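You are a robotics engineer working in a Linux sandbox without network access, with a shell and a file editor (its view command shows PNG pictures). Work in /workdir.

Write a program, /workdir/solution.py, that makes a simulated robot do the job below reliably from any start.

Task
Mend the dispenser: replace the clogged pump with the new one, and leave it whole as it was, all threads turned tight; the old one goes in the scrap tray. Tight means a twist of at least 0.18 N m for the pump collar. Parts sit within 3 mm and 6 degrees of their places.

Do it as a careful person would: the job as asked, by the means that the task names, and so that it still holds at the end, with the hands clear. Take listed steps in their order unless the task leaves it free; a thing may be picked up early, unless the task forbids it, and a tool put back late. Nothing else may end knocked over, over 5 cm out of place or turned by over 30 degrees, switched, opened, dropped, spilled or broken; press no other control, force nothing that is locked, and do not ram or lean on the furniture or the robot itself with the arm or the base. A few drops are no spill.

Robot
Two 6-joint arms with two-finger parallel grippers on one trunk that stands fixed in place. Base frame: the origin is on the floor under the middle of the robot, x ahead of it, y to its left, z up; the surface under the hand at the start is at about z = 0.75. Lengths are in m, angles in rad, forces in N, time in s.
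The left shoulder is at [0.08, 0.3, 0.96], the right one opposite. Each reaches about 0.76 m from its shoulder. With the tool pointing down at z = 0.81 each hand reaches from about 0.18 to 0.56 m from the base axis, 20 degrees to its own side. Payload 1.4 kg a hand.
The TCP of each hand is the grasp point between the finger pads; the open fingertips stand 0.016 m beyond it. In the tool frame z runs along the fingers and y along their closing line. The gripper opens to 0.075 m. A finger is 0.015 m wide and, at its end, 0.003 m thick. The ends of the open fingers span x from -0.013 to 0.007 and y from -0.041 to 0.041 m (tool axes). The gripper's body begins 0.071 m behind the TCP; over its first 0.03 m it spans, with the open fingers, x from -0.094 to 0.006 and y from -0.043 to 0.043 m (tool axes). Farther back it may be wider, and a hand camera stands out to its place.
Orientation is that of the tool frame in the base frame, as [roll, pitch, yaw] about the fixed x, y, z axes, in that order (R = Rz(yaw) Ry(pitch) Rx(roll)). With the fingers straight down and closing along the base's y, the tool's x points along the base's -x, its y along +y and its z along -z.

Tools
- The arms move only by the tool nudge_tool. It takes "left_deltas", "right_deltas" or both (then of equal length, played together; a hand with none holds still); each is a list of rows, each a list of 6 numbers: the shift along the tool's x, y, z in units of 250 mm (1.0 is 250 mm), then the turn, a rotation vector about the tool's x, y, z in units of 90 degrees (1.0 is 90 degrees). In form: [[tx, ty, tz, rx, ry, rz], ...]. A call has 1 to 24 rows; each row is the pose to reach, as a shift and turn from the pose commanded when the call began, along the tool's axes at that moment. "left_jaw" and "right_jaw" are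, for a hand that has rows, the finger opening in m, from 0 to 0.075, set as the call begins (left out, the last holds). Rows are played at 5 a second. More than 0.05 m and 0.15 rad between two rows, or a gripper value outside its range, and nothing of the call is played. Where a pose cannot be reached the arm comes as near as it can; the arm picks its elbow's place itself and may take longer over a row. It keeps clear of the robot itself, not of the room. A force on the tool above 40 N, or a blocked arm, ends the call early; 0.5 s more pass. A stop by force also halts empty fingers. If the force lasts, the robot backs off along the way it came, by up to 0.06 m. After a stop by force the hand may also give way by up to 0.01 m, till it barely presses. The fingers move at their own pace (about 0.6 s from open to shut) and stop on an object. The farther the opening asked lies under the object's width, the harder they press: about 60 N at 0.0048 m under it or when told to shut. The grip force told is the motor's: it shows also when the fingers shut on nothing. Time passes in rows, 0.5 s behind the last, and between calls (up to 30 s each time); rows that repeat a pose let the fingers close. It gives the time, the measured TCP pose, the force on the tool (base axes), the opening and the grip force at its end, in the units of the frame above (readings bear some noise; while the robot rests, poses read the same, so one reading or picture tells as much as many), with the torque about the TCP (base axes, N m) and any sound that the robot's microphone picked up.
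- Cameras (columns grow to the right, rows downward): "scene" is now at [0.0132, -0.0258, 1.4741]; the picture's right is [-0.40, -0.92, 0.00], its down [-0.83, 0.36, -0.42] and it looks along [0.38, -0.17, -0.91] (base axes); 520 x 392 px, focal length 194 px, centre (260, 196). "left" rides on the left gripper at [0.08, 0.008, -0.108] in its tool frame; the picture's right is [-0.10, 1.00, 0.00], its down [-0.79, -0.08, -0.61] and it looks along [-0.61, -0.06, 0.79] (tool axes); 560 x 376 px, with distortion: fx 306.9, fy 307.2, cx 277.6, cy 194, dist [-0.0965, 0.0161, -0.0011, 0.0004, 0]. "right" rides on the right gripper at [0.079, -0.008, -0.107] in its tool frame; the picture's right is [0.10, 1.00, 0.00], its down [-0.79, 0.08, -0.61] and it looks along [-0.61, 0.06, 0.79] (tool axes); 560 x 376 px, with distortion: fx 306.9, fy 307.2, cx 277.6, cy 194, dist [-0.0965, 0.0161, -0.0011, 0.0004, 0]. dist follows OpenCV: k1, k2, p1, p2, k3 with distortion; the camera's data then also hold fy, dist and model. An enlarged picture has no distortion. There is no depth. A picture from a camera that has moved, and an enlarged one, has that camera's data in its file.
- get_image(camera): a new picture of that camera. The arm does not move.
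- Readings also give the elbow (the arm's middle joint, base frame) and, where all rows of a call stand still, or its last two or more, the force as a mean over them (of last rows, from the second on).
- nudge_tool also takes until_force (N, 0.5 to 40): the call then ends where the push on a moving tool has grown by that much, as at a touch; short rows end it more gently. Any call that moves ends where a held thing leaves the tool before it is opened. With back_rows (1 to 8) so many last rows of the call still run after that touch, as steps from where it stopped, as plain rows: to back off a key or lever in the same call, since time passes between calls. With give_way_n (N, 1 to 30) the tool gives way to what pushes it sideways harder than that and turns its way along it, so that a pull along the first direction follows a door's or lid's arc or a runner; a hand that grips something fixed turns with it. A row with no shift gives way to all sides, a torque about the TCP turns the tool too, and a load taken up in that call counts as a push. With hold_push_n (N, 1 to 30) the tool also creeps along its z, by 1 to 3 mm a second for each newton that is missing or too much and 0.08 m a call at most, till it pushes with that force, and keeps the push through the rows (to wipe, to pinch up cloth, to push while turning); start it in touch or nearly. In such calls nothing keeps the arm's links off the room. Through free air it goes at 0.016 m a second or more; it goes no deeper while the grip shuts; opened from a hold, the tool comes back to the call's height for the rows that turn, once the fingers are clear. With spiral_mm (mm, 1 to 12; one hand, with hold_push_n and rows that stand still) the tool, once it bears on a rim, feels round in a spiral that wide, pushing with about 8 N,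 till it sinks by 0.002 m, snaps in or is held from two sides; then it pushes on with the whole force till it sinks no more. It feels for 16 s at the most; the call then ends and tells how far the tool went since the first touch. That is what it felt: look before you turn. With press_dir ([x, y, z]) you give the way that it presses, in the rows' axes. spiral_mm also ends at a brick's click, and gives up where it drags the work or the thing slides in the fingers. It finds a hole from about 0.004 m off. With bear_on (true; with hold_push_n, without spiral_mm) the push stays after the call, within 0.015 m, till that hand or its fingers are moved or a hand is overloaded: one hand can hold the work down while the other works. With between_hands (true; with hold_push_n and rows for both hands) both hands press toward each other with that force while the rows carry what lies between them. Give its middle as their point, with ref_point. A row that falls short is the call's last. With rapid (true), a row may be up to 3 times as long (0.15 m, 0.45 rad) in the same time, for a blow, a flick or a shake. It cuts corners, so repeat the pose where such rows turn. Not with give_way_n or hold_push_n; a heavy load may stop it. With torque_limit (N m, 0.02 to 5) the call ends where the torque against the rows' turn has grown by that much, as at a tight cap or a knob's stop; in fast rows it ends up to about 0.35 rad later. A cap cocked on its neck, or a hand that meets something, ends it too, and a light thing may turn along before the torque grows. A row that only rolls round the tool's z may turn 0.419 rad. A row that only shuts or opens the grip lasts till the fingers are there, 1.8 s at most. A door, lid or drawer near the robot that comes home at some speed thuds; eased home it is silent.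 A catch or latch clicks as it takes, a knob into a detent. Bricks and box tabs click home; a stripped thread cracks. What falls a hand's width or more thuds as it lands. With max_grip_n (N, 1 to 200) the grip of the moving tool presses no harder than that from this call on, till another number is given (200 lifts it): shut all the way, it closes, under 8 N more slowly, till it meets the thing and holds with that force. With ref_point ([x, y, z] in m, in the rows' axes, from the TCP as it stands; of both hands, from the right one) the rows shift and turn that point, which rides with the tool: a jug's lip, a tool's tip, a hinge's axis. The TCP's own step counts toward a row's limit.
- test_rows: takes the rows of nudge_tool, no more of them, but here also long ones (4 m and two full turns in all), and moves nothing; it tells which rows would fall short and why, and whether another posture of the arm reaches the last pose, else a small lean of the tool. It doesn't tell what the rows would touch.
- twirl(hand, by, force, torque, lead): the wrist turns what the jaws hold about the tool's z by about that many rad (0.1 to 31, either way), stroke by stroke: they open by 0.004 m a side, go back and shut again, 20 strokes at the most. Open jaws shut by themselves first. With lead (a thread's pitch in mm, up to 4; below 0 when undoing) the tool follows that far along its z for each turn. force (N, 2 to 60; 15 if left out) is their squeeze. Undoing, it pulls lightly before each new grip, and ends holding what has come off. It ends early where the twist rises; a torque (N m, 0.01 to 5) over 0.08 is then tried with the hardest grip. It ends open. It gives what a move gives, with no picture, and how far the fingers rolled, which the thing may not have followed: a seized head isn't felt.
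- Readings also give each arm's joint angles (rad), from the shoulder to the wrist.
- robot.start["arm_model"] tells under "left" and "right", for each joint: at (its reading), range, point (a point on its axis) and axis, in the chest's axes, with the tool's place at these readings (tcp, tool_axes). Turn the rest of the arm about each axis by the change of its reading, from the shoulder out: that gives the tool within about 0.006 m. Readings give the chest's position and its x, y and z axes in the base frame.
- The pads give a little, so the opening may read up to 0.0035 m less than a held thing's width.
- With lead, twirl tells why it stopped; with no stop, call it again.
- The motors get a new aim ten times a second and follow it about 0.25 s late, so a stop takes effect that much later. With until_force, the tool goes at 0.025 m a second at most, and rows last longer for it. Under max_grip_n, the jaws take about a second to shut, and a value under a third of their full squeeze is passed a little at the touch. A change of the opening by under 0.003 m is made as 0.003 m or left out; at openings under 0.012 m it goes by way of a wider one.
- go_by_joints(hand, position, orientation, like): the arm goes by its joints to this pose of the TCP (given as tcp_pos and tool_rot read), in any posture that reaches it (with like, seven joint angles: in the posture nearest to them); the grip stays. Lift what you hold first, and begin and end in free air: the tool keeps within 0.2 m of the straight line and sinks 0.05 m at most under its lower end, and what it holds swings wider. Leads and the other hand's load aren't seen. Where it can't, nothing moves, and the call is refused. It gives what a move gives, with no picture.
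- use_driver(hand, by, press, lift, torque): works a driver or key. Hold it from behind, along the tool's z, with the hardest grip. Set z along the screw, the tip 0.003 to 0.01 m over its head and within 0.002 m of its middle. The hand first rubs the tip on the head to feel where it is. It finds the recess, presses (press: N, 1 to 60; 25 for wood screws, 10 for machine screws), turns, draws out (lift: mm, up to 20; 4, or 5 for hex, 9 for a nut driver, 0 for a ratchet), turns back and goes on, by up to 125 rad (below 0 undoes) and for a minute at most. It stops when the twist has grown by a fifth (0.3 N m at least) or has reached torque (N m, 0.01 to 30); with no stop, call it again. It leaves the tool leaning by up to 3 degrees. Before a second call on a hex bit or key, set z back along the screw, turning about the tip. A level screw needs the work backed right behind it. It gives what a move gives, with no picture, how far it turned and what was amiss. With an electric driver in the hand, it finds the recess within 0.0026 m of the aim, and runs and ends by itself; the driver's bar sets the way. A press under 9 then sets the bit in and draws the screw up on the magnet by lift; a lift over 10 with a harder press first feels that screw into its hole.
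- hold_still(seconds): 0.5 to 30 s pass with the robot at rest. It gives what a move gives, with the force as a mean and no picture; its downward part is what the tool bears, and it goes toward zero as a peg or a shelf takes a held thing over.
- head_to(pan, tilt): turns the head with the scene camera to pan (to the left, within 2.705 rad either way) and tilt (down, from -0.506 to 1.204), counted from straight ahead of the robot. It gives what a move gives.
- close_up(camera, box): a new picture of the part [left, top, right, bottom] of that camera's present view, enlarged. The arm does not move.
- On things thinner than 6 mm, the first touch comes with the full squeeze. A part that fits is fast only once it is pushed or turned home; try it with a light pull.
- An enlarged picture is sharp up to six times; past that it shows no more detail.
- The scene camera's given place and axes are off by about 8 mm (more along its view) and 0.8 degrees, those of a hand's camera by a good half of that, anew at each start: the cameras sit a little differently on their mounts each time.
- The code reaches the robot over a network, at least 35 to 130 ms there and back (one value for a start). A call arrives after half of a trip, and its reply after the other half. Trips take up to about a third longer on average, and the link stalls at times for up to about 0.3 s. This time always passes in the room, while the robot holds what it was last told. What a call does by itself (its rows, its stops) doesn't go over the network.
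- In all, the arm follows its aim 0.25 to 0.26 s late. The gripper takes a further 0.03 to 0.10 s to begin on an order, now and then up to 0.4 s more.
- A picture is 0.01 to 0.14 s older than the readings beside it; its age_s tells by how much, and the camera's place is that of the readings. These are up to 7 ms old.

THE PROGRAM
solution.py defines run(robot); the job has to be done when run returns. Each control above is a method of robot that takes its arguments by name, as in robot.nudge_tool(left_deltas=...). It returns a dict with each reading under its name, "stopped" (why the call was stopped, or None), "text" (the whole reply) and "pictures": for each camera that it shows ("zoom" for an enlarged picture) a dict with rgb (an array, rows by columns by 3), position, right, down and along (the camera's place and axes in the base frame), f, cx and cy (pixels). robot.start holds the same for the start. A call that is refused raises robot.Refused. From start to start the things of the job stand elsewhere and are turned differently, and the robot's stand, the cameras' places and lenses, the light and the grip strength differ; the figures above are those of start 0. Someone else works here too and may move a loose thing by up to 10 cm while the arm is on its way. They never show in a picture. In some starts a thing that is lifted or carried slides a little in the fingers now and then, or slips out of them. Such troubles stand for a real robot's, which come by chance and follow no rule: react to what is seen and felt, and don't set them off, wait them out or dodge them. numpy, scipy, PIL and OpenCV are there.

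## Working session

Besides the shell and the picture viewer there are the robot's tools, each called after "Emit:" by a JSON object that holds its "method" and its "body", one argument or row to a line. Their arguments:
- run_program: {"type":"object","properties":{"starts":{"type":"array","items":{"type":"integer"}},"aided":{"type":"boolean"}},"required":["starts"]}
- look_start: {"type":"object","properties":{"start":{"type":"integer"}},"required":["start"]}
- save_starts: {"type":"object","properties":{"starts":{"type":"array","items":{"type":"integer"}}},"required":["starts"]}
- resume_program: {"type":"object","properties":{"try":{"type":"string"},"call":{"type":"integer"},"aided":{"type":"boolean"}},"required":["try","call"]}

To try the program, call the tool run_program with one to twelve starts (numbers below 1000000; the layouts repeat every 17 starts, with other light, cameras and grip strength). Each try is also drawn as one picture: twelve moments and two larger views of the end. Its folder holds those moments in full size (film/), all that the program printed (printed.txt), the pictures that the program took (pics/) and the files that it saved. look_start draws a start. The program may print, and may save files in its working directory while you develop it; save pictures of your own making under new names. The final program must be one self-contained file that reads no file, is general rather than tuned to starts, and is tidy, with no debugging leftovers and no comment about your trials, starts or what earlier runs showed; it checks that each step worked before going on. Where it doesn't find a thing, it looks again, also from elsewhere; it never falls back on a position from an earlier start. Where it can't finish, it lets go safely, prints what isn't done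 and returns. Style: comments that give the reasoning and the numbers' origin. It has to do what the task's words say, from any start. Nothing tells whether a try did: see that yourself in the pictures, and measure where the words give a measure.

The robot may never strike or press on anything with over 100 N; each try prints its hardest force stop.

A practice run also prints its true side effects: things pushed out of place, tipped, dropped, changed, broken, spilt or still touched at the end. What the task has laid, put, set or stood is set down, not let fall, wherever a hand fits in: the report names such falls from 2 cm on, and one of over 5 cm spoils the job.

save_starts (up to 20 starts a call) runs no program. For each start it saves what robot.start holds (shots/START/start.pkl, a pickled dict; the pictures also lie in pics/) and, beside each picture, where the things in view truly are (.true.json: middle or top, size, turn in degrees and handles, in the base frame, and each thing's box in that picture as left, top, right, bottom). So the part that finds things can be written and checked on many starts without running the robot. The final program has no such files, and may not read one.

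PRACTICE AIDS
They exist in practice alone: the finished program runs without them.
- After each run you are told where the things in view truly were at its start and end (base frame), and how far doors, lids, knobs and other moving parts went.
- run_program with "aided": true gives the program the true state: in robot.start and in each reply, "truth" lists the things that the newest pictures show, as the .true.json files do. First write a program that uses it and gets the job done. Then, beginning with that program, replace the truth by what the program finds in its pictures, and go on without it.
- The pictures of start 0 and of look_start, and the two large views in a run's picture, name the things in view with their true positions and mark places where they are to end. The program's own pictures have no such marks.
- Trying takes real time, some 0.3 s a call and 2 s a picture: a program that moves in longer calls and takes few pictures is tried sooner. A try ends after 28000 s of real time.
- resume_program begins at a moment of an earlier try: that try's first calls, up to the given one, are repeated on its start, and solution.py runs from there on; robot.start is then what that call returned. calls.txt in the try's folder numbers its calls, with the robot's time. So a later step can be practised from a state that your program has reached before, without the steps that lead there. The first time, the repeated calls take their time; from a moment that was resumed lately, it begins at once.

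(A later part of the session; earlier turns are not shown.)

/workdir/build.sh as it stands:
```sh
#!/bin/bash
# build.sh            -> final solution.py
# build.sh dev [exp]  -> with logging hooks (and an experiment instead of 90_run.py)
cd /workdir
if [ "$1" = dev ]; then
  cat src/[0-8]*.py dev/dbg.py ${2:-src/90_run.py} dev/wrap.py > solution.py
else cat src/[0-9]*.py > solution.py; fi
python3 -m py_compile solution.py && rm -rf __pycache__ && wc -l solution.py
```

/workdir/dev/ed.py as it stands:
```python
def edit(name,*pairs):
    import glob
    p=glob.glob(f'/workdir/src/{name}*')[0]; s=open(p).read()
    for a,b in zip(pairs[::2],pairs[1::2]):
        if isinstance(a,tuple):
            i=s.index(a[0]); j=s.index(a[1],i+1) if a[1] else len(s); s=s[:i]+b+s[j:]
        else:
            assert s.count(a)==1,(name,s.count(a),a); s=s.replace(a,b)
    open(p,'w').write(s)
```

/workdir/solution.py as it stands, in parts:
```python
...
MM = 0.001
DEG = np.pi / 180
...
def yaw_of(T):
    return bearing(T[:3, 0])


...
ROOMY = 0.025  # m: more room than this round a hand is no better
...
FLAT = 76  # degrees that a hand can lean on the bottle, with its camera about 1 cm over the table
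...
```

```bash
cd /workdir; awk 'length>120 {print FILENAME": "FNR}' src/*.py; ./build.sh; python3 /tmp/unused.py; python3 -m pyflakes solution.py 2>/dev/null | head; sed -n 10,72p src/80_handler.py; head -40 src/10_geometry.py; cat src/90_run.py; cp -r src dev/src_079
```

```text
src/80_handler.py: 18
2431 solution.py
[]
FLAT = 76  # degrees that a hand can lean on the bottle, with its camera about 1 cm over the table


def grip_frame(name, T, heading, lean):
    """The tool frame for taking a thing that rests at T. The fingertips reach 16 mm past the TCP."""
    if tumbled(T):  # with the fingertips 6 mm past its axis; the head below its nozzle, a pump by its stem
        up = {"cover": 50, "collar": 9, "head": 4}.get(name, 127)
        return back(tool(apply(T, up * MM * UP), heading, lean), 0.01)
    if name == "bottle" and lean < 0:  # from beyond it, with the rack 8 mm beside the cover and the camera 15 mm over it
        up, short = 78, -39 - lean / DEG
    elif name == "bottle":  # high enough for the camera to clear the table, and the fingers' rack the cover by 8 mm
        up, short = 77 + 0.5 * (FLAT - lean / DEG), 12.3 + 0.15 * (FLAT - lean / DEG)
    elif "pump" in name:  # by the stem, with the fingers' lowest corner 3 mm over the boss
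        up, short = 118 + 16 * np.cos(lean) + 6 * np.sin(lean), 6.4 * np.sin(lean)
    else:  # the small parts as low as leaves 4 mm under the fingertips
        up, short = 72 if name == "cover" else 20, 0.25 * max(lean / DEG - 22, 0)
    return tool(apply(T, up * MM * UP) - short * MM * toward(heading), heading, lean)


def ways_to_right(name, T, anyhow):
    """As ways_to_take, for a part that lies on its side or stands on its top.

    Close to the table the hand can lean from -35 to 48 degrees, so one carry tips a part by nearly a right angle."""
    along = bearing(T[:3, 2])  # where its top points
    if tilt_of(T) > 135 * DEG:
        headings = np.arange(0, 360, 15) * DEG
        useful = [(heading, lean) for heading in headings for lean in (48, -35)]
    else:
        headings = along, along + np.pi
        # A pump is then held as if it had been taken from the side. Leaning back, a finger would meet the nozzle.
        leans_back = {"old pump": (-14, -22), "new pump": (-30, -22), "head": ()}.get(name, (-35, -28))
        useful = [(along, lean) for lean in leans_back]
        useful += [(along + np.pi, lean) for lean in (48, 42) if "pump" not in name]
    ways = [(0, way) for way in useful if anyhow or "pump" in name]
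    ways += [(ROOMY + abs(lean) * 0.1 * MM, (heading, lean)) for heading in headings for lean in range(-24, 49, 12)
             if anyhow and (lean >= 0 or name != "head")]
    return [(cost, heading, lean * DEG) for cost, (heading, lean) in ways]


def ways_to_take(name, T, anyhow):
    """(cost, heading, lean) of the grips on a thing that rests at T.

    anyhow: also those that serve only to set a part down again, in a better place or attitude."""
    if tumbled(T):
        return ways_to_right(name, T, anyhow)
    round_about = [(0, heading * DEG) for heading in range(0, 360, 15)]
    if name == "bottle":  # by its flat sides
        # Close to the robot the hand may have no room behind it. Leaning back it has, but its camera sees less.
        leans = (0, FLAT), (3, 67), (6, 58), (50, -30), (53, -24)
        return [(cost * MM, yaw_of(T) + k * np.pi / 2, lean * DEG) for k in range(4) for cost, lean in leans]
    if name == "head":  # with the nozzle between the fingers
        # Toward the camera it stands clear of them; the other way it has room only within 15 degrees.
        headings = [(abs(off) * 0.15 * MM, yaw_of(T) + (end + off) * DEG)
                    for end, offs in ((90, range(-36, 37, 12)), (-90, (-12, 0, 12))) for off in offs]
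        leans = 12, 22, 0
    else:
        # At 12 degrees an upright push runs through the wrist, so the soft joints don't tilt the hand.
        # The collar is taken square for the wrist to roll it, the old pump from the side to be laid down.
        headings = round_about
        leans = {"cover": (12, 22), "collar": (0, 8), "old pump": (70, 62), "new pump": (20, 30, 40, 50)}[name]
    if anyhow:
        leans = 12, 24, 0, 36, -12, 46, -24
    return [(cost + k * 3 * MM, heading, lean * DEG) for cost, heading in headings for k, lean in enumerate(leans)]
"""Replaces the clogged pump of a soap dispenser.

Cover, head and collar come off, the old pump goes into the scrap tray, and the
new pump, collar, head and cover go on. The arms are soft and their readings are
off by up to 2 cm, while the parts fit to about a millimetre. So every grip and
every fit is led by pictures, and one filter keeps what they have shown.

Lengths are in m, angles in rad and forces in N, unless a comment says otherwise.
A frame is a 4 x 4 matrix.
"""

from collections import Counter, namedtuple
from contextlib import contextmanager, suppress
from itertools import islice

import cv2
import numpy as np
from scipy.spatial import ConvexHull
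from scipy.spatial.transform import Rotation

MM = 0.001
DEG = np.pi / 180
UP = np.array([0.0, 0.0, 1.0])
TABLE_Z = 0.75
HANDS = ("left", "right")


class Trouble(Exception):
    """A step did not work and could not be made to."""


class NoRoom(Trouble):
    """None of the ways to do a step is free."""


# ---------------------------------------------------------------- geometry

def rotation(vector):
    return cv2.Rodrigues(np.asarray(vector, float))[0]



def run(robot):
    Mender(robot).work()
```

```bash
cd /workdir/dev; cat > /tmp/e.py <<'E'
from ed import edit
edit('80', "# from beyond it, with the rack 8 mm beside the cover and the camera 15 mm over it", "# leaning back, with the rack 8 mm beside the cover, the camera 15 mm over it")
edit('80', """        leans = (0, FLAT), (3, 67), (6, 58), (50, -30), (53, -24)
        return [(cost * MM, yaw_of(T) + k * np.pi / 2, lean * DEG) for k in range(4) for cost, lean in leans]
""", """        costs = {FLAT: 0, 67: 3 * MM, 58: 6 * MM, -30: 2 * ROOMY, -24: 2 * ROOMY + 3 * MM}
        return [(cost, yaw_of(T) + k * np.pi / 2, lean * DEG) for k in range(4) for lean, cost in costs.items()]
""")
E
PYTHONPATH=. python3 /tmp/e.py; cd ..; awk 'length>120 {print FILENAME": "FNR}' src/*.py; ./build.sh; rm -rf dev/src_079; cp -r src dev/src_079; cp solution.py dev/final_079.py; grep -n "open(\|pickle\|Log\b\|truth" solution.py | grep -v "self.open(\|def open("
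```

```text
2431 solution.py
```

Emit:
{"method": "run_program", "body": {
  "starts": [179,180,181,182,183,184,185,186,187,188,189,190]
}}

```text
start 179: the program ran to its end; ended at 1069 s after 762 calls; force stops 0; side effects: none; picture: runs/079_start179/film.png
truly, at the start (base frame, m): hand wash dispenser middle [0.505, 0.114, 0.81], turned -49.0 degrees; new pump middle [0.553, 0.345, 0.826], turned -94.0 degrees; pump head middle [0.502, 0.112, 0.904], turned -49.0 degrees; pump collar middle [0.505, 0.114, 0.867], turned -49.0 degrees; dust cover middle [0.505, 0.114, 0.884], turned -49.0 degrees; clogged pump middle [0.505, 0.114, 0.839], turned -49.0 degrees; disp scrap top [0.493, -0.332, 0.754], turned -81.0 degrees; scrap tray middle [0.493, -0.332, 0.759], turned -81.0 degrees; green spares tray middle [0.553, 0.345, 0.793], turned -94.0 degrees; leaflet middle [0.762, 0.21, 0.883], turned -89.0 degrees; crumpled wet wipe middle [0.744, -0.226, 0.762], its own corners [[0.678, -0.187, 0.778], [0.71, -0.263, 0.753], [0.78, -0.28, 0.77], [0.769, -0.183, 0.753]], 54% lying open; fresh wet wipe middle [0.79, -0.341, 0.76], its own corners [[0.714, -0.322, 0.76], [0.715, -0.36, 0.76], [0.865, -0.36, 0.76], [0.864, -0.322, 0.76]], 65% lying open; pack of wet wipes middle [0.79, -0.342, 0.759]; plastic basket middle [0.823, -0.293, 0.788], turned -90.0 degrees
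truly, at the end (base frame, m): hand wash dispenser middle [0.503, 0.116, 0.81], turned -49.0 degrees; new pump middle [0.503, 0.115, 0.839], turned -175.0 degrees; pump head middle [0.5, 0.112, 0.904], turned -51.0 degrees; pump collar middle [0.503, 0.116, 0.867], turned 22.0 degrees; dust cover middle [0.503, 0.116, 0.884], turned -54.0 degrees; clogged pump middle [0.491, -0.333, 0.764], turned -9.0 degrees; disp scrap top [0.493, -0.332, 0.754], turned -81.0 degrees; scrap tray middle [0.493, -0.332, 0.759], turned -81.0 degrees; green spares tray middle [0.553, 0.345, 0.793], turned -94.0 degrees
the dispenser is mended

start 180: the program ran to its end; ended at 1100 s after 829 calls; force stops 0; side effects: none; picture: runs/079_start180/film.png
truly, at the start (base frame, m): hand wash dispenser middle [0.462, 0.227, 0.81], turned -67.0 degrees; new pump middle [0.579, 0.306, 0.826], turned -84.0 degrees; pump head middle [0.458, 0.225, 0.904], turned -67.0 degrees; pump collar middle [0.462, 0.227, 0.867], turned -67.0 degrees; dust cover middle [0.462, 0.227, 0.884], turned -67.0 degrees; disp scrap top [0.465, -0.294, 0.754], turned -64.0 degrees; scrap tray middle [0.465, -0.294, 0.759], turned -64.0 degrees; green spares tray middle [0.579, 0.306, 0.793], turned -84.0 degrees; crumpled wet wipe middle [0.694, -0.176, 0.762], its own corners [[0.628, -0.137, 0.778], [0.66, -0.213, 0.753], [0.73, -0.23, 0.77], [0.719, -0.133, 0.753]], 54% lying open; fresh wet wipe middle [0.74, -0.291, 0.76], its own corners [[0.664, -0.272, 0.76], [0.665, -0.31, 0.76], [0.815, -0.31, 0.76], [0.814, -0.272, 0.76]], 65% lying open; pack of wet wipes middle [0.74, -0.292, 0.759]; plastic basket middle [0.773, -0.243, 0.788], turned -90.0 degrees; dish cloth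 middle [0.643, -0.592, 0.751], its own corners [[0.548, -0.493, 0.751], [0.543, -0.681, 0.751], [0.731, -0.688, 0.751], [0.737, -0.5, 0.751]], 100% lying open; folded wet wipe middle [0.808, -0.17, 0.755], its own corners [[0.775, -0.132, 0.753], [0.774, -0.132, 0.753], [0.775, -0.133, 0.754], [0.776, -0.132, 0.754]], 27% lying open
truly, at the end (base frame, m): hand wash dispenser middle [0.467, 0.23, 0.81], turned -68.0 degrees; new pump middle [0.466, 0.231, 0.839], turned 179.0 degrees; pump head middle [0.463, 0.229, 0.904], turned -67.0 degrees; pump collar middle [0.467, 0.23, 0.867], turned -111.0 degrees; dust cover middle [0.467, 0.23, 0.884], turned -84.0 degrees; clogged pump middle [0.462, -0.296, 0.764], turned -11.0 degrees; disp scrap top [0.465, -0.294, 0.754], turned -64.0 degrees; scrap tray middle [0.465, -0.294, 0.759], turned -64.0 degrees; green spares tray middle [0.578, 0.306, 0.793], turned -84.0 degrees
the jaws read 18 mm on the head; looking again
the dispenser is mended

start 181: the program ran to its end; ended at 987 s after 765 calls; force stops 0; side effects: none; picture: runs/079_start181/film.png
truly, at the start (base frame, m): hand wash dispenser middle [0.531, 0.244, 0.81], turned -48.0 degrees; pump head middle [0.528, 0.241, 0.904], turned -48.0 degrees; pump collar middle [0.531, 0.244, 0.867], turned -48.0 degrees; dust cover middle [0.531, 0.244, 0.884], turned -48.0 degrees; clogged pump middle [0.531, 0.244, 0.839], turned -48.0 degrees; disp scrap top [0.415, -0.298, 0.754], turned -118.0 degrees; scrap tray middle [0.415, -0.298, 0.759], turned -118.0 degrees; green spares tray middle [0.5, 0.4, 0.793], turned -96.0 degrees; crumpled wet wipe middle [0.644, -0.176, 0.762], its own corners [[0.578, -0.137,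 0.778], [0.61, -0.213, 0.753], [0.68, -0.23, 0.77], [0.669, -0.133, 0.753]], 54% lying open; fresh wet wipe middle [0.69, -0.291, 0.76], its own corners [[0.614, -0.272, 0.76], [0.615, -0.31, 0.76], [0.765, -0.31, 0.76], [0.764, -0.272, 0.76]], 65% lying open; pack of wet wipes middle [0.69, -0.292, 0.759]; leaflet middle [0.701, 0.131, 0.883], turned -93.0 degrees; plastic basket middle [0.723, -0.243, 0.788], turned -90.0 degrees; dish cloth middle [0.593, -0.592, 0.751], its own corners [[0.498, -0.493, 0.751], [0.493, -0.681, 0.751], [0.681, -0.688, 0.751], [0.687, -0.5, 0.751]], 100% lying open; folded wet wipe middle [0.758, -0.17, 0.755], its own corners [[0.725, -0.132, 0.753], [0.724, -0.132, 0.753], [0.725, -0.133, 0.754], [0.726, -0.132, 0.754]], 27% lying open
truly, at the end (base frame, m): hand wash dispenser middle [0.549, 0.247, 0.81], turned -49.0 degrees; new pump middle [0.549, 0.246, 0.839], turned -136.0 degrees; pump head middle [0.546, 0.244, 0.904], turned -47.0 degrees; pump collar middle [0.549, 0.247, 0.867], turned -45.0 degrees; dust cover middle [0.549, 0.247, 0.884], turned -77.0 degrees; clogged pump middle [0.412, -0.302, 0.764], turned -32.0 degrees; disp scrap top [0.414, -0.299, 0.754], turned -118.0 degrees; scrap tray middle [0.414, -0.299, 0.759], turned -118.0 degrees; green spares tray middle [0.499, 0.4, 0.793], turned -96.0 degrees; dish cloth middle [0.593, -0.592, 0.751], its own corners [[0.498, -0.493, 0.751], [0.493, -0.681, 0.751], [0.681, -0.688, 0.751], [0.687, -0.5, 0.751]], 100% lying open
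the dispenser is mended

start 182: the program ran to its end; ended at 1094 s after 838 calls; force stops 0; side effects: none; picture: runs/079_start182/film.png
truly, at the start (base frame, m): hand wash dispenser middle [0.417, -0.098, 0.81], turned -54.0 degrees; new pump middle [0.393, 0.188, 0.826], turned -77.0 degrees; pump head middle [0.413, -0.101, 0.904], turned -54.0 degrees; pump collar middle [0.417, -0.098, 0.867], turned -54.0 degrees; dust cover middle [0.417, -0.098, 0.884], turned -54.0 degrees; clogged pump middle [0.417, -0.098, 0.839], turned -54.0 degrees; disp scrap top [0.377, -0.457, 0.754], turned -99.0 degrees; green spares tray middle [0.393, 0.188, 0.793], turned -77.0 degrees; scrap tray middle [0.377, -0.457, 0.759], turned -99.0 degrees; crumpled wet wipe middle [0.594, -0.326, 0.762], its own corners [[0.528, -0.287, 0.778], [0.56, -0.363, 0.753], [0.63, -0.38, 0.77], [0.619, -0.283, 0.753]], 54% lying open; fresh wet wipe middle [0.64, -0.441, 0.76], its own corners [[0.564, -0.422, 0.76], [0.565, -0.46, 0.76], [0.715, -0.46, 0.76], [0.714, -0.422, 0.76]], 65% lying open; pack of wet wipes middle [0.64, -0.442, 0.759]; plastic basket middle [0.673, -0.393, 0.788], turned -90.0 degrees; folded wet wipe middle [0.708, -0.32, 0.755], its own corners [[0.675, -0.282, 0.753], [0.674, -0.282, 0.753], [0.675, -0.283, 0.754], [0.676, -0.282, 0.754]], 27% lying open; leaflet middle [0.646, 0.023, 0.883], turned -90.0 degrees
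truly, at the end (base frame, m): hand wash dispenser middle [0.426, -0.106, 0.81], turned -56.0 degrees; new pump middle [0.427, -0.106, 0.839], turned -90.0 degrees; pump head middle [0.424, -0.108, 0.904], turned -56.0 degrees; pump collar middle [0.426, -0.106, 0.867], turned -48.0 degrees; dust cover middle [0.426, -0.106, 0.884], turned -81.0 degrees; clogged pump middle [0.379, -0.455, 0.764], turned 169.0 degrees; disp scrap top [0.377, -0.457, 0.754], turned -99.0 degrees; scrap tray middle [0.377, -0.457, 0.759], turned -99.0 degrees; green spares tray middle [0.392, 0.189, 0.793], turned -77.0 degrees; crumpled wet wipe middle [0.594, -0.326, 0.762], its own corners [[0.528, -0.287, 0.778], [0.56, -0.363, 0.753], [0.63, -0.38, 0.77], [0.619, -0.283, 0.753]], 54% lying open
truly, parts that move: spray bottle trigger turns from 0 (shut) to 20 (open) degrees: -0 at the start, -0 to -0 on the way, -0 at the end
the dispenser is mended

start 183: the program ran to its end; ended at 1132 s after 845 calls; force stops 0; side effects: none; picture: runs/079_start183/film.png
truly, at the start (base frame, m): hand wash dispenser middle [0.489, 0.082, 0.81], turned -160.0 degrees; new pump middle [0.491, 0.288, 0.826], turned -67.0 degrees; pump head middle [0.488, 0.086, 0.904], turned -160.0 degrees; pump collar middle [0.489, 0.082, 0.867], turned -160.0 degrees; dust cover middle [0.489, 0.082, 0.884], turned -160.0 degrees; disp scrap top [0.371, -0.328, 0.754], turned -84.0 degrees; scrap tray middle [0.371, -0.328, 0.759], turned -84.0 degrees; green spares tray middle [0.491, 0.288, 0.793], turned -67.0 degrees; crumpled wet wipe middle [0.644, -0.276, 0.762], its own corners [[0.578, -0.237, 0.778], [0.61, -0.313, 0.753], [0.68, -0.33, 0.77], [0.669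, -0.233, 0.753]], 54% lying open; fresh wet wipe middle [0.69, -0.391, 0.76], its own corners [[0.614, -0.372, 0.76], [0.615, -0.41, 0.76], [0.765, -0.41, 0.76], [0.764, -0.372, 0.76]], 65% lying open; pack of wet wipes middle [0.69, -0.392, 0.759]; plastic basket middle [0.723, -0.343, 0.788], turned -90.0 degrees; folded wet wipe middle [0.758, -0.27, 0.755], its own corners [[0.725, -0.232, 0.753], [0.724, -0.232, 0.753], [0.725, -0.233, 0.754], [0.726, -0.232, 0.754]], 27% lying open; leaflet middle [0.709, 0.031, 0.883], turned -91.0 degrees
truly, at the end (base frame, m): hand wash dispenser middle [0.489, 0.082, 0.81], turned -163.0 degrees; new pump middle [0.489, 0.081, 0.839], turned -110.0 degrees; pump head middle [0.488, 0.086, 0.904], turned -162.0 degrees; pump collar middle [0.489, 0.082, 0.867], turned -149.0 degrees; dust cover middle [0.489, 0.082, 0.884], turned 168.0 degrees; clogged pump middle [0.37, -0.326, 0.764], turned 35.0 degrees; disp scrap top [0.371, -0.328, 0.754], turned -84.0 degrees; scrap tray middle [0.371, -0.328, 0.759], turned -84.0 degrees; green spares tray middle [0.489, 0.288, 0.793], turned -67.0 degrees
the right hand was stopped: stopped in row 18 (right hand): the held thing left the tool; the commanded pose is now the measured one; looking again
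the dispenser is mended

start 184: the program ran to its end; ended at 1015 s after 751 calls; force stops 0; side effects: none; picture: runs/079_start184/film.png
truly, at the start (base frame, m): hand wash dispenser middle [0.451, 0.198, 0.81], turned -114.0 degrees; new pump middle [0.425, 0.348, 0.826], turned -80.0 degrees; pump head middle [0.447, 0.2, 0.904], turned -114.0 degrees; pump collar middle [0.451, 0.198, 0.867], turned -114.0 degrees; dust cover middle [0.451, 0.198, 0.884], turned -114.0 degrees; disp scrap top [0.33, -0.266, 0.754], turned -120.0 degrees; scrap tray middle [0.33, -0.266, 0.759], turned -120.0 degrees; green spares tray middle [0.425, 0.348, 0.793], turned -80.0 degrees; crumpled wet wipe middle [0.594, -0.176, 0.762], its own corners [[0.528, -0.137, 0.778], [0.56, -0.213, 0.753], [0.63, -0.23, 0.77], [0.619, -0.133, 0.753]], 54% lying open; fresh wet wipe middle [0.64, -0.291, 0.76], its own corners [[0.564, -0.272, 0.76], [0.565, -0.31, 0.76], [0.715, -0.31, 0.76], [0.714, -0.272, 0.76]], 65% lying open; pack of wet wipes middle [0.64, -0.292, 0.759]; plastic basket middle [0.673, -0.243, 0.788], turned -90.0 degrees; leaflet middle [0.611, 0.161, 0.883], turned -90.0 degrees; dish cloth middle [0.543, -0.592, 0.751], its own corners [[0.448, -0.493, 0.751], [0.443, -0.681, 0.751], [0.631, -0.688, 0.751], [0.637, -0.5, 0.751]], 100% lying open; folded wet wipe middle [0.708, -0.17, 0.755], its own corners [[0.675, -0.132, 0.753], [0.674, -0.132, 0.753], [0.675, -0.133, 0.754], [0.676, -0.132, 0.754]], 27% lying open
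truly, at the end (base frame, m): hand wash dispenser middle [0.461, 0.194, 0.81], turned -114.0 degrees; new pump middle [0.46, 0.193, 0.839], turned -85.0 degrees; pump head middle [0.456, 0.195, 0.904], turned -113.0 degrees; pump collar middle [0.461, 0.194, 0.867], turned -93.0 degrees; dust cover middle [0.461, 0.194, 0.884], turned -140.0 degrees; clogged pump middle [0.333, -0.273, 0.764], turned -51.0 degrees; disp scrap top [0.328, -0.265, 0.754], turned -120.0 degrees; green spares tray middle [0.424, 0.348, 0.793], turned -80.0 degrees; scrap tray middle [0.328, -0.265, 0.759], turned -120.0 degrees; dish cloth middle [0.543, -0.592, 0.751], its own corners [[0.448, -0.493, 0.751], [0.443, -0.681, 0.751], [0.631, -0.688, 0.751], [0.637, -0.5, 0.751]], 100% lying open
truly, parts that move: spray bottle trigger turns from 0 (shut) to 20 (open) degrees: -0 at the start, -0 to -0 on the way, -0 at the end
the dispenser is mended

start 185: the program ran to its end; ended at 1107 s after 815 calls; force stops 0; side effects: none; picture: runs/079_start185/film.png
truly, at the start (base frame, m): hand wash dispenser middle [0.394, 0.18, 0.81], turned -31.0 degrees; new pump middle [0.465, 0.445, 0.826], turned -74.0 degrees; pump head middle [0.392, 0.176, 0.904], turned -31.0 degrees; pump collar middle [0.394, 0.18, 0.867], turned -31.0 degrees; dust cover middle [0.394, 0.18, 0.884], turned -31.0 degrees; clogged pump middle [0.394, 0.18, 0.839], turned -31.0 degrees; disp scrap top [0.43, -0.233, 0.754], turned -79.0 degrees; scrap tray middle [0.43, -0.233, 0.759], turned -79.0 degrees; green spares tray middle [0.465, 0.445, 0.793], turned -74.0 degrees; leaflet middle [0.68, 0.179, 0.883], turned -86.0 degrees; fresh wet wipe middle [0.69, -0.241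, 0.76], its own corners [[0.614, -0.222, 0.76], [0.615, -0.26, 0.76], [0.765, -0.26, 0.76], [0.764, -0.222, 0.76]], 65% lying open; pack of wet wipes middle [0.69, -0.242, 0.759]; crumpled wet wipe middle [0.644, -0.126, 0.762], its own corners [[0.578, -0.087, 0.778], [0.61, -0.163, 0.753], [0.68, -0.18, 0.77], [0.669, -0.083, 0.753]], 54% lying open; dish cloth middle [0.593, -0.542, 0.751], its own corners [[0.498, -0.443, 0.751], [0.493, -0.631, 0.751], [0.681, -0.638, 0.751], [0.687, -0.45, 0.751]], 100% lying open; plastic basket middle [0.723, -0.193, 0.788], turned -90.0 degrees; folded wet wipe middle [0.758, -0.12, 0.755], its own corners [[0.725, -0.082, 0.753], [0.724, -0.082, 0.753], [0.725, -0.083, 0.754], [0.726, -0.082, 0.754]], 27% lying open
truly, at the end (base frame, m): hand wash dispenser middle [0.401, 0.18, 0.81], turned -30.0 degrees; new pump middle [0.401, 0.179, 0.839], turned -74.0 degrees; pump head middle [0.399, 0.175, 0.904], turned -31.0 degrees; pump collar middle [0.401, 0.18, 0.867], turned -29.0 degrees; dust cover middle [0.401, 0.18, 0.884], turned -61.0 degrees; clogged pump middle [0.43, -0.237, 0.764], turned -9.0 degrees; disp scrap top [0.43, -0.233, 0.754], turned -79.0 degrees; green spares tray middle [0.465, 0.444, 0.793], turned -74.0 degrees; scrap tray middle [0.43, -0.233, 0.759], turned -79.0 degrees; dish cloth middle [0.593, -0.542, 0.751], its own corners [[0.498, -0.443, 0.751], [0.493, -0.631, 0.751], [0.681, -0.638, 0.751], [0.687, -0.45, 0.751]], 100% lying open
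truly, parts that move: spray bottle trigger turns from 0 (shut) to 20 (open) degrees: -0 at the start, -0 to -0 on the way, -0 at the end
the dispenser is mended

start 186: the program ran to its end; ended at 1104 s after 757 calls; force stops 0; side effects: none; picture: runs/079_start186/film.png
truly, at the start (base frame, m): hand wash dispenser middle [0.364, 0.158, 0.81], turned -74.0 degrees; new pump middle [0.429, 0.296, 0.826], turned -56.0 degrees; pump head middle [0.36, 0.157, 0.904], turned -74.0 degrees; pump collar middle [0.364, 0.158, 0.867], turned -74.0 degrees; dust cover middle [0.364, 0.158, 0.884], turned -74.0 degrees; clogged pump middle [0.364, 0.158, 0.839], turned -74.0 degrees; disp scrap top [0.381, -0.265, 0.754], turned -72.0 degrees; green spares tray middle [0.429, 0.296, 0.793], turned -56.0 degrees; scrap tray middle [0.381, -0.265, 0.759], turned -72.0 degrees; crumpled wet wipe middle [0.594, -0.276, 0.762], its own corners [[0.528, -0.237, 0.778], [0.56, -0.313, 0.753], [0.63, -0.33, 0.77], [0.619, -0.233, 0.753]], 54% lying open; fresh wet wipe middle [0.64, -0.391, 0.76], its own corners [[0.564, -0.372, 0.76], [0.565, -0.41, 0.76], [0.715, -0.41, 0.76], [0.714, -0.372, 0.76]], 65% lying open; pack of wet wipes middle [0.64, -0.392, 0.759]; leaflet middle [0.624, 0.113, 0.883], turned -90.0 degrees; plastic basket middle [0.673, -0.343, 0.788], turned -90.0 degrees; folded wet wipe middle [0.708, -0.27, 0.755], its own corners [[0.675, -0.232, 0.753], [0.674, -0.232, 0.753], [0.675, -0.233, 0.754], [0.676, -0.232, 0.754]], 27% lying open; dish cloth middle [0.543, -0.692, 0.751], its own corners [[0.448, -0.593, 0.751], [0.443, -0.781, 0.751], [0.631, -0.788, 0.751], [0.637, -0.6, 0.751]], 100% lying open
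truly, at the end (base frame, m): hand wash dispenser middle [0.363, 0.157, 0.81], turned -74.0 degrees; new pump middle [0.364, 0.158, 0.839], turned -105.0 degrees; pump head middle [0.359, 0.156, 0.904], turned -74.0 degrees; pump collar middle [0.363, 0.157, 0.867], turned -109.0 degrees; dust cover middle [0.363, 0.157, 0.884], turned -105.0 degrees; clogged pump middle [0.382, -0.268, 0.764], turned -1.0 degrees; disp scrap top [0.381, -0.265, 0.754], turned -72.0 degrees; green spares tray middle [0.429, 0.296, 0.793], turned -56.0 degrees; scrap tray middle [0.381, -0.265, 0.759], turned -72.0 degrees; crumpled wet wipe middle [0.594, -0.276, 0.762], its own corners [[0.528, -0.237, 0.778], [0.56, -0.313, 0.753], [0.63, -0.33, 0.77], [0.619, -0.233, 0.753]], 54% lying open; fresh wet wipe middle [0.64, -0.391, 0.76], its own corners [[0.564, -0.372, 0.76], [0.565, -0.41, 0.76], [0.715, -0.41, 0.76], [0.714, -0.372, 0.76]], 65% lying open; pack of wet wipes middle [0.64, -0.392, 0.759]
the dispenser is mended

start 187: the program ran to its end; ended at 1056 s after 778 calls; force stops 0; side effects: none; picture: runs/079_start187/film.png
truly, at the start (base frame, m): hand wash dispenser middle [0.384, -0.127, 0.81], turned -57.0 degrees; new pump middle [0.422, 0.195, 0.826], turned -82.0 degrees; pump head middle [0.38, -0.129, 0.904], turned -57.0 degrees; pump collar middle [0.384, -0.127, 0.867], turned -57.0 degrees; dust cover middle [0.384, -0.127, 0.884], turned -57.0 degrees; disp scrap top [0.345, -0.354, 0.754], turned -127.0 degrees; scrap tray middle [0.345, -0.354, 0.759], turned -127.0 degrees; green spares tray middle [0.422, 0.195, 0.793], turned -82.0 degrees; crumpled wet wipe middle [0.594, -0.326, 0.762], its own corners [[0.528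, -0.287, 0.778], [0.56, -0.363, 0.753], [0.63, -0.38, 0.77], [0.619, -0.283, 0.753]], 54% lying open; pack of wet wipes middle [0.64, -0.442, 0.759]; plastic basket middle [0.673, -0.393, 0.788], turned -90.0 degrees; folded wet wipe middle [0.708, -0.32, 0.755], its own corners [[0.675, -0.282, 0.753], [0.674, -0.282, 0.753], [0.675, -0.283, 0.754], [0.676, -0.282, 0.754]], 27% lying open; leaflet middle [0.634, -0.027, 0.883], turned -85.0 degrees
truly, at the end (base frame, m): hand wash dispenser middle [0.383, -0.13, 0.81], turned -58.0 degrees; new pump middle [0.383, -0.131, 0.839], turned -97.0 degrees; pump head middle [0.379, -0.132, 0.904], turned -57.0 degrees; pump collar middle [0.383, -0.13, 0.867], turned -74.0 degrees; dust cover middle [0.383, -0.13, 0.884], turned -114.0 degrees; clogged pump middle [0.343, -0.354, 0.764], turned -38.0 degrees; disp scrap top [0.345, -0.354, 0.754], turned -127.0 degrees; scrap tray middle [0.345, -0.354, 0.759], turned -127.0 degrees; green spares tray middle [0.421, 0.195, 0.793], turned -82.0 degrees; crumpled wet wipe middle [0.594, -0.326, 0.762], its own corners [[0.528, -0.287, 0.778], [0.56, -0.363, 0.753], [0.63, -0.38, 0.77], [0.619, -0.283, 0.753]], 54% lying open
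the dispenser is mended

start 188: the program ran to its end; ended at 1052 s after 766 calls; force stops 0; side effects: none; picture: runs/079_start188/film.png
truly, at the start (base frame, m): hand wash dispenser middle [0.407, 0.029, 0.81], turned -51.0 degrees; new pump middle [0.49, 0.33, 0.826], turned -56.0 degrees; pump head middle [0.404, 0.027, 0.904], turned -51.0 degrees; pump collar middle [0.407, 0.029, 0.867], turned -51.0 degrees; dust cover middle [0.407, 0.029, 0.884], turned -51.0 degrees; disp scrap top [0.433, -0.36, 0.754], turned -69.0 degrees; scrap tray middle [0.433, -0.36, 0.759], turned -69.0 degrees; green spares tray middle [0.49, 0.33, 0.793], turned -56.0 degrees; crumpled wet wipe middle [0.694, -0.226, 0.762], its own corners [[0.628, -0.187, 0.778], [0.66, -0.263, 0.753], [0.73, -0.28, 0.77], [0.719, -0.183, 0.753]], 54% lying open; fresh wet wipe middle [0.74, -0.341, 0.76], its own corners [[0.664, -0.322, 0.76], [0.665, -0.36, 0.76], [0.815, -0.36, 0.76], [0.814, -0.322, 0.76]], 65% lying open; pack of wet wipes middle [0.74, -0.342, 0.759]; plastic basket middle [0.773, -0.293, 0.788], turned -90.0 degrees; leaflet middle [0.75, 0.085, 0.883], turned -85.0 degrees; folded wet wipe middle [0.808, -0.22, 0.755], its own corners [[0.775, -0.182, 0.753], [0.774, -0.182, 0.753], [0.775, -0.183, 0.754], [0.776, -0.182, 0.754]], 27% lying open; dish cloth middle [0.643, -0.642, 0.751], its own corners [[0.548, -0.543, 0.751], [0.543, -0.731, 0.751], [0.731, -0.738, 0.751], [0.737, -0.55, 0.751]], 100% lying open
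truly, at the end (base frame, m): hand wash dispenser middle [0.411, 0.039, 0.81], turned -48.0 degrees; new pump middle [0.412, 0.039, 0.839], turned -76.0 degrees; pump head middle [0.408, 0.036, 0.904], turned -47.0 degrees; pump collar middle [0.411, 0.039, 0.867], turned -30.0 degrees; dust cover middle [0.411, 0.039, 0.884], turned -71.0 degrees; clogged pump middle [0.433, -0.359, 0.764], turned -177.0 degrees; disp scrap top [0.433, -0.36, 0.754], turned -69.0 degrees; scrap tray middle [0.433, -0.36, 0.759], turned -69.0 degrees; green spares tray middle [0.49, 0.33, 0.793], turned -56.0 degrees
truly, parts that move: spray bottle trigger turns from 0 (shut) to 20 (open) degrees: -0 at the start, -0 to -0 on the way, -0 at the end
the dispenser is mended

start 189: the program ran to its end; ended at 1073 s after 769 calls; force stops 0; side effects: none; picture: runs/079_start189/film.png
truly, at the start (base frame, m): hand wash dispenser middle [0.459, 0.171, 0.81], turned -164.0 degrees; new pump middle [0.447, 0.327, 0.826], turned -67.0 degrees; pump head middle [0.458, 0.175, 0.904], turned -164.0 degrees; pump collar middle [0.459, 0.171, 0.867], turned -164.0 degrees; dust cover middle [0.459, 0.171, 0.884], turned -164.0 degrees; clogged pump middle [0.459, 0.171, 0.839], turned -164.0 degrees; disp scrap top [0.367, -0.294, 0.754], turned -105.0 degrees; green spares tray middle [0.446, 0.327, 0.793], turned -67.0 degrees; scrap tray middle [0.367, -0.294, 0.759], turned -105.0 degrees; crumpled wet wipe middle [0.644, -0.226, 0.762], its own corners [[0.578, -0.187, 0.778], [0.61, -0.263, 0.753], [0.68, -0.28, 0.77], [0.669, -0.183, 0.753]], 54% lying open; fresh wet wipe middle [0.69, -0.341, 0.76], its own corners [[0.614, -0.322, 0.76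], [0.615, -0.36, 0.76], [0.765, -0.36, 0.76], [0.764, -0.322, 0.76]], 65% lying open; pack of wet wipes middle [0.69, -0.342, 0.759]; plastic basket middle [0.723, -0.293, 0.788], turned -90.0 degrees; leaflet middle [0.719, 0.16, 0.883], turned -90.0 degrees; folded wet wipe middle [0.758, -0.22, 0.755], its own corners [[0.725, -0.182, 0.753], [0.724, -0.182, 0.753], [0.725, -0.183, 0.754], [0.726, -0.182, 0.754]], 27% lying open; dish cloth middle [0.593, -0.642, 0.751], its own corners [[0.498, -0.543, 0.751], [0.493, -0.731, 0.751], [0.681, -0.738, 0.751], [0.687, -0.55, 0.751]], 100% lying open
truly, at the end (base frame, m): hand wash dispenser middle [0.47, 0.166, 0.81], turned -165.0 degrees; new pump middle [0.47, 0.165, 0.839], turned -113.0 degrees; pump head middle [0.468, 0.169, 0.904], turned -165.0 degrees; pump collar middle [0.47, 0.166, 0.867], turned -130.0 degrees; dust cover middle [0.47, 0.166, 0.884], turned 171.0 degrees; clogged pump middle [0.362, -0.296, 0.764], turned 171.0 degrees; disp scrap top [0.367, -0.294, 0.754], turned -105.0 degrees; scrap tray middle [0.367, -0.294, 0.759], turned -105.0 degrees; green spares tray middle [0.446, 0.327, 0.793], turned -67.0 degrees
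the dispenser is mended

start 190: the program ran to its end; ended at 1256 s after 911 calls; force stops 0; side effects: none; picture: runs/079_start190/film.png
truly, at the start (base frame, m): hand wash dispenser middle [0.434, -0.132, 0.81], turned -73.0 degrees; new pump middle [0.547, 0.206, 0.826], turned -64.0 degrees; pump head middle [0.43, -0.133, 0.904], turned -73.0 degrees; pump collar middle [0.434, -0.132, 0.867], turned -73.0 degrees; dust cover middle [0.434, -0.132, 0.884], turned -73.0 degrees; clogged pump middle [0.434, -0.132, 0.839], turned -73.0 degrees; disp scrap top [0.478, -0.396, 0.754], turned -74.0 degrees; scrap tray middle [0.478, -0.396, 0.759], turned -74.0 degrees; green spares tray middle [0.547, 0.206, 0.793], turned -64.0 degrees; crumpled wet wipe middle [0.694, -0.326, 0.762], its own corners [[0.628, -0.287, 0.778], [0.66, -0.363, 0.753], [0.73, -0.38, 0.77], [0.719, -0.283, 0.753]], 54% lying open; pack of wet wipes middle [0.74, -0.442, 0.759]; plastic basket middle [0.773, -0.393, 0.788], turned -90.0 degrees; folded wet wipe middle [0.808, -0.32, 0.755], its own corners [[0.775, -0.282, 0.753], [0.774, -0.282, 0.753], [0.775, -0.283, 0.754], [0.776, -0.282, 0.754]], 27% lying open; leaflet middle [0.754, 0.03, 0.883], turned -93.0 degrees
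truly, at the end (base frame, m): hand wash dispenser middle [0.437, -0.139, 0.81], turned -74.0 degrees; new pump middle [0.437, -0.14, 0.839], turned -152.0 degrees; pump head middle [0.434, -0.141, 0.904], turned -70.0 degrees; pump collar middle [0.437, -0.139, 0.867], turned -51.0 degrees; dust cover middle [0.437, -0.139, 0.884], turned -129.0 degrees; clogged pump middle [0.476, -0.4, 0.764], turned -19.0 degrees; disp scrap top [0.478, -0.397, 0.754], turned -74.0 degrees; scrap tray middle [0.478, -0.397, 0.759], turned -74.0 degrees; green spares tray middle [0.547, 0.206, 0.793], turned -64.0 degrees
the left hand has no way in; looking again
the right hand was stopped: stopped in row 2 (right hand): the held thing left the tool; the commanded pose is now the measured one; looking again
the dispenser is mended
```

```bash
cd /workdir; cat /tmp/fin.py; head -5 runs/079_start183/calls.txt | cut -c1-250; for s in 180 183 190; do echo == $s; cat runs/079_start$s/printed.txt; grep -n -i "left the tool\|stopped\|thud" runs/079_start$s/calls.txt | cut -c1-250 | head; done
```

```text
# pictures of a final-build run by call number
import sys,glob,cv2,numpy as np
def pf(run,n):
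    d=sorted(glob.glob(f'/workdir/runs/{run}*'))[0]
    L=[l.split() for l in open(d+'/calls.txt')]
    ns=[int(l[0]) for l in L if l[3] in('get_image','close_up')]
    F=sorted((f for f in glob.glob(d+'/pics/*.png') if '/000_' not in f),key=lambda f:int(f.split('/')[-1].split('_')[0]))
    assert len(F)==len(ns),(len(F),len(ns))
    k=min(range(len(ns)),key=lambda i:abs(ns[i]-n-.1)); return F[k],ns[k]
ims=[];sc=float(sys.argv[2]);cols=int(sys.argv[1])
for a in sys.argv[3:]:
    run,n=a.split(':'); f,n=pf(run,int(n)); im=cv2.imread(f); im=(255*(im/255.)**.7).astype(np.uint8); im=cv2.resize(im,None,fx=sc,fy=sc,interpolation=cv2.INTER_AREA)
    cv2.putText(im,'%s:%d %s'%(run[-8:],n,f.split('_')[-1][:-4]),(3,im.shape[0]-5),0,.38,(0,255,255),1,cv2.LINE_AA); ims.append(im)
h=max(i.shape[0] for i in ims);w=max(i.shape[1] for i in ims)
W=np.zeros((h*((len(ims)+cols-1)//cols),w*cols,3),np.uint8)
for k,i in enumerate(ims): W[h*(k//cols):h*(k//cols)+i.shape[0],w*(k%cols):w*(k%cols)+i.shape[1]]=i
cv2.imwrite('/workdir/m.png',W)
1 1.7 s nudge_tool
2 2.9 s nudge_tool
3 5.4 s nudge_tool
4 7.8 s nudge_tool
5 9.1 s head_to
== 180
the jaws read 18 mm on the head; looking again
the dispenser is mended
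== 183
the right hand was stopped: stopped in row 18 (right hand): the held thing left the tool; the commanded pose is now the measured one; looking again
the dispenser is mended
== 190
the left hand has no way in; looking again
the right hand was stopped: stopped in row 2 (right hand): the held thing left the tool; the commanded pose is now the measured one; looking again
the dispenser is mended
```

View /workdir/runs/079_start190/film.png

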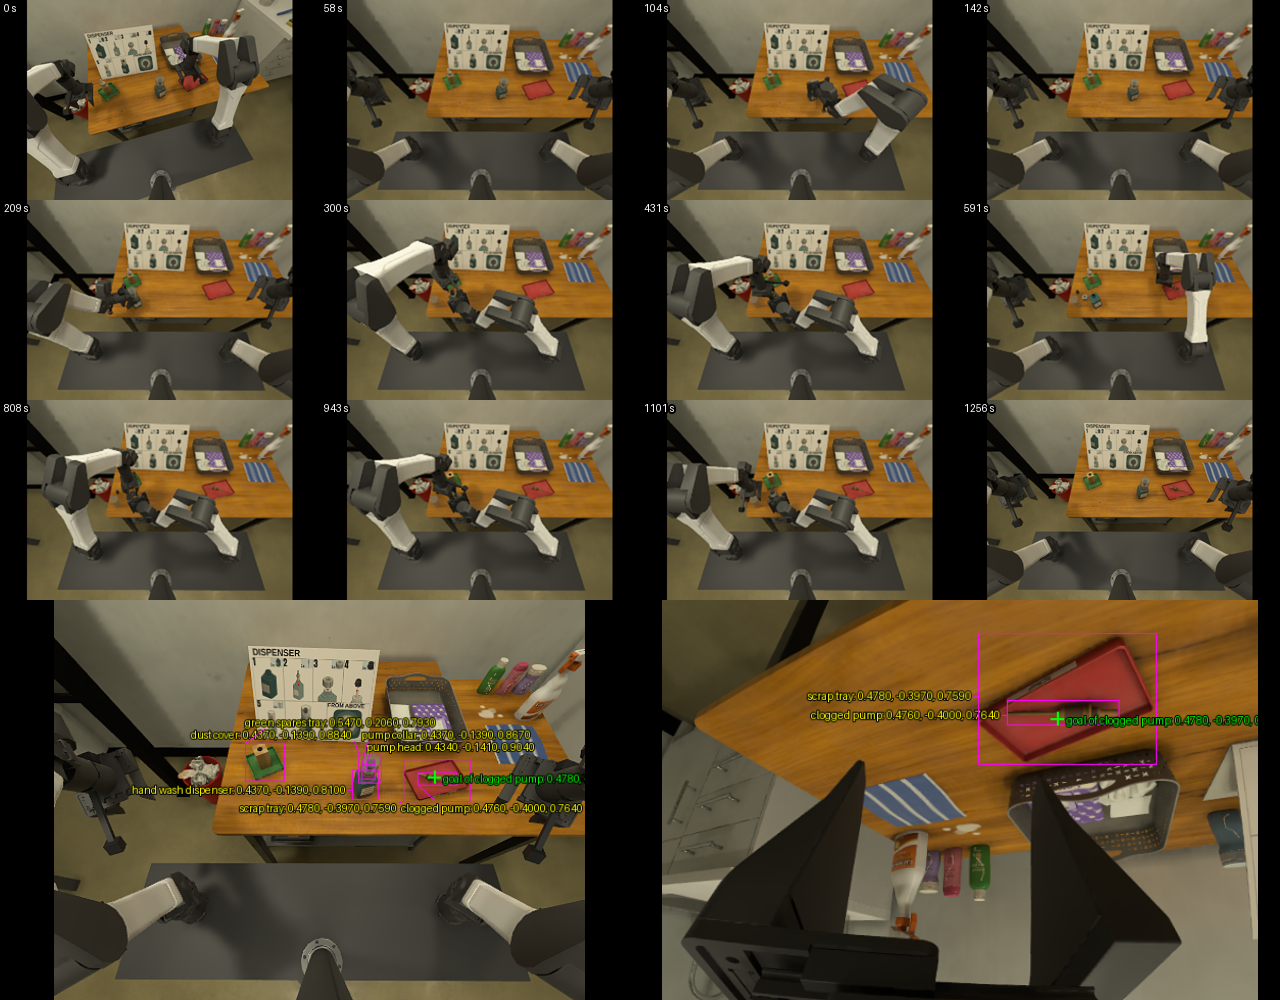

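```bash
cd /workdir; sed -n 15,75p runs/079_start190/calls.txt | awk '{printf "%s:%s:%s  ", $1,$2,substr($4,1,5)}'; echo; grep -n "head_to" runs/079_start18[03]/calls.txt runs/079_start190/calls.txt
```

```text
15:24.9:close  16:25.0:close  17:41.4:nudge  18:41.5:close  19:45.9:nudge  20:58.2:nudge  21:59.0:nudge  22:59.9:nudge  23:60.7:nudge  24:61.9:head_  25:62.1:get_i  26:62.3:close  27:62.4:close  28:62.8:close  29:63.2:close  30:79.6:nudge  31:79.7:close  32:83.5:nudge  33:83.6:get_i  34:85.3:nudge  35:85.4:close  36:86.8:nudge  37:87.9:nudge  38:88.9:nudge  39:89.9:nudge  40:90.0:close  41:92.6:nudge  42:94.0:nudge  43:95.0:nudge  44:96.0:nudge  45:97.0:nudge  46:97.9:nudge  47:98.0:get_i  48:99.8:nudge  49:101.1:nudge  50:101.9:nudge  51:102.8:nudge  52:103.8:nudge  53:103.9:test_  54:105.9:nudge  55:106.0:test_  56:108.4:nudge  57:116.6:nudge  58:117.5:nudge  59:118.3:nudge  60:119.4:head_  61:119.5:get_i  62:119.6:close  63:119.8:close  64:120.1:close  65:125.6:nudge  66:125.7:get_i  67:126.4:close  68:126.5:close  69:126.7:close  70:141.6:nudge  71:158.1:nudge  72:158.9:nudge  73:159.0:close  74:161.5:nudge  75:161.7:get_i  
runs/079_start180/calls.txt:5:5 8.8 s head_to
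runs/079_start180/calls.txt:626:626 858.9 s head_to
runs/079_start183/calls.txt:5:5 9.1 s head_to
runs/079_start183/calls.txt:294:294 475.4 s head_to
runs/079_start190/calls.txt:5:5 9.3 s head_to
runs/079_start190/calls.txt:24:24 61.9 s head_to
runs/079_start190/calls.txt:60:60 119.4 s head_to
```

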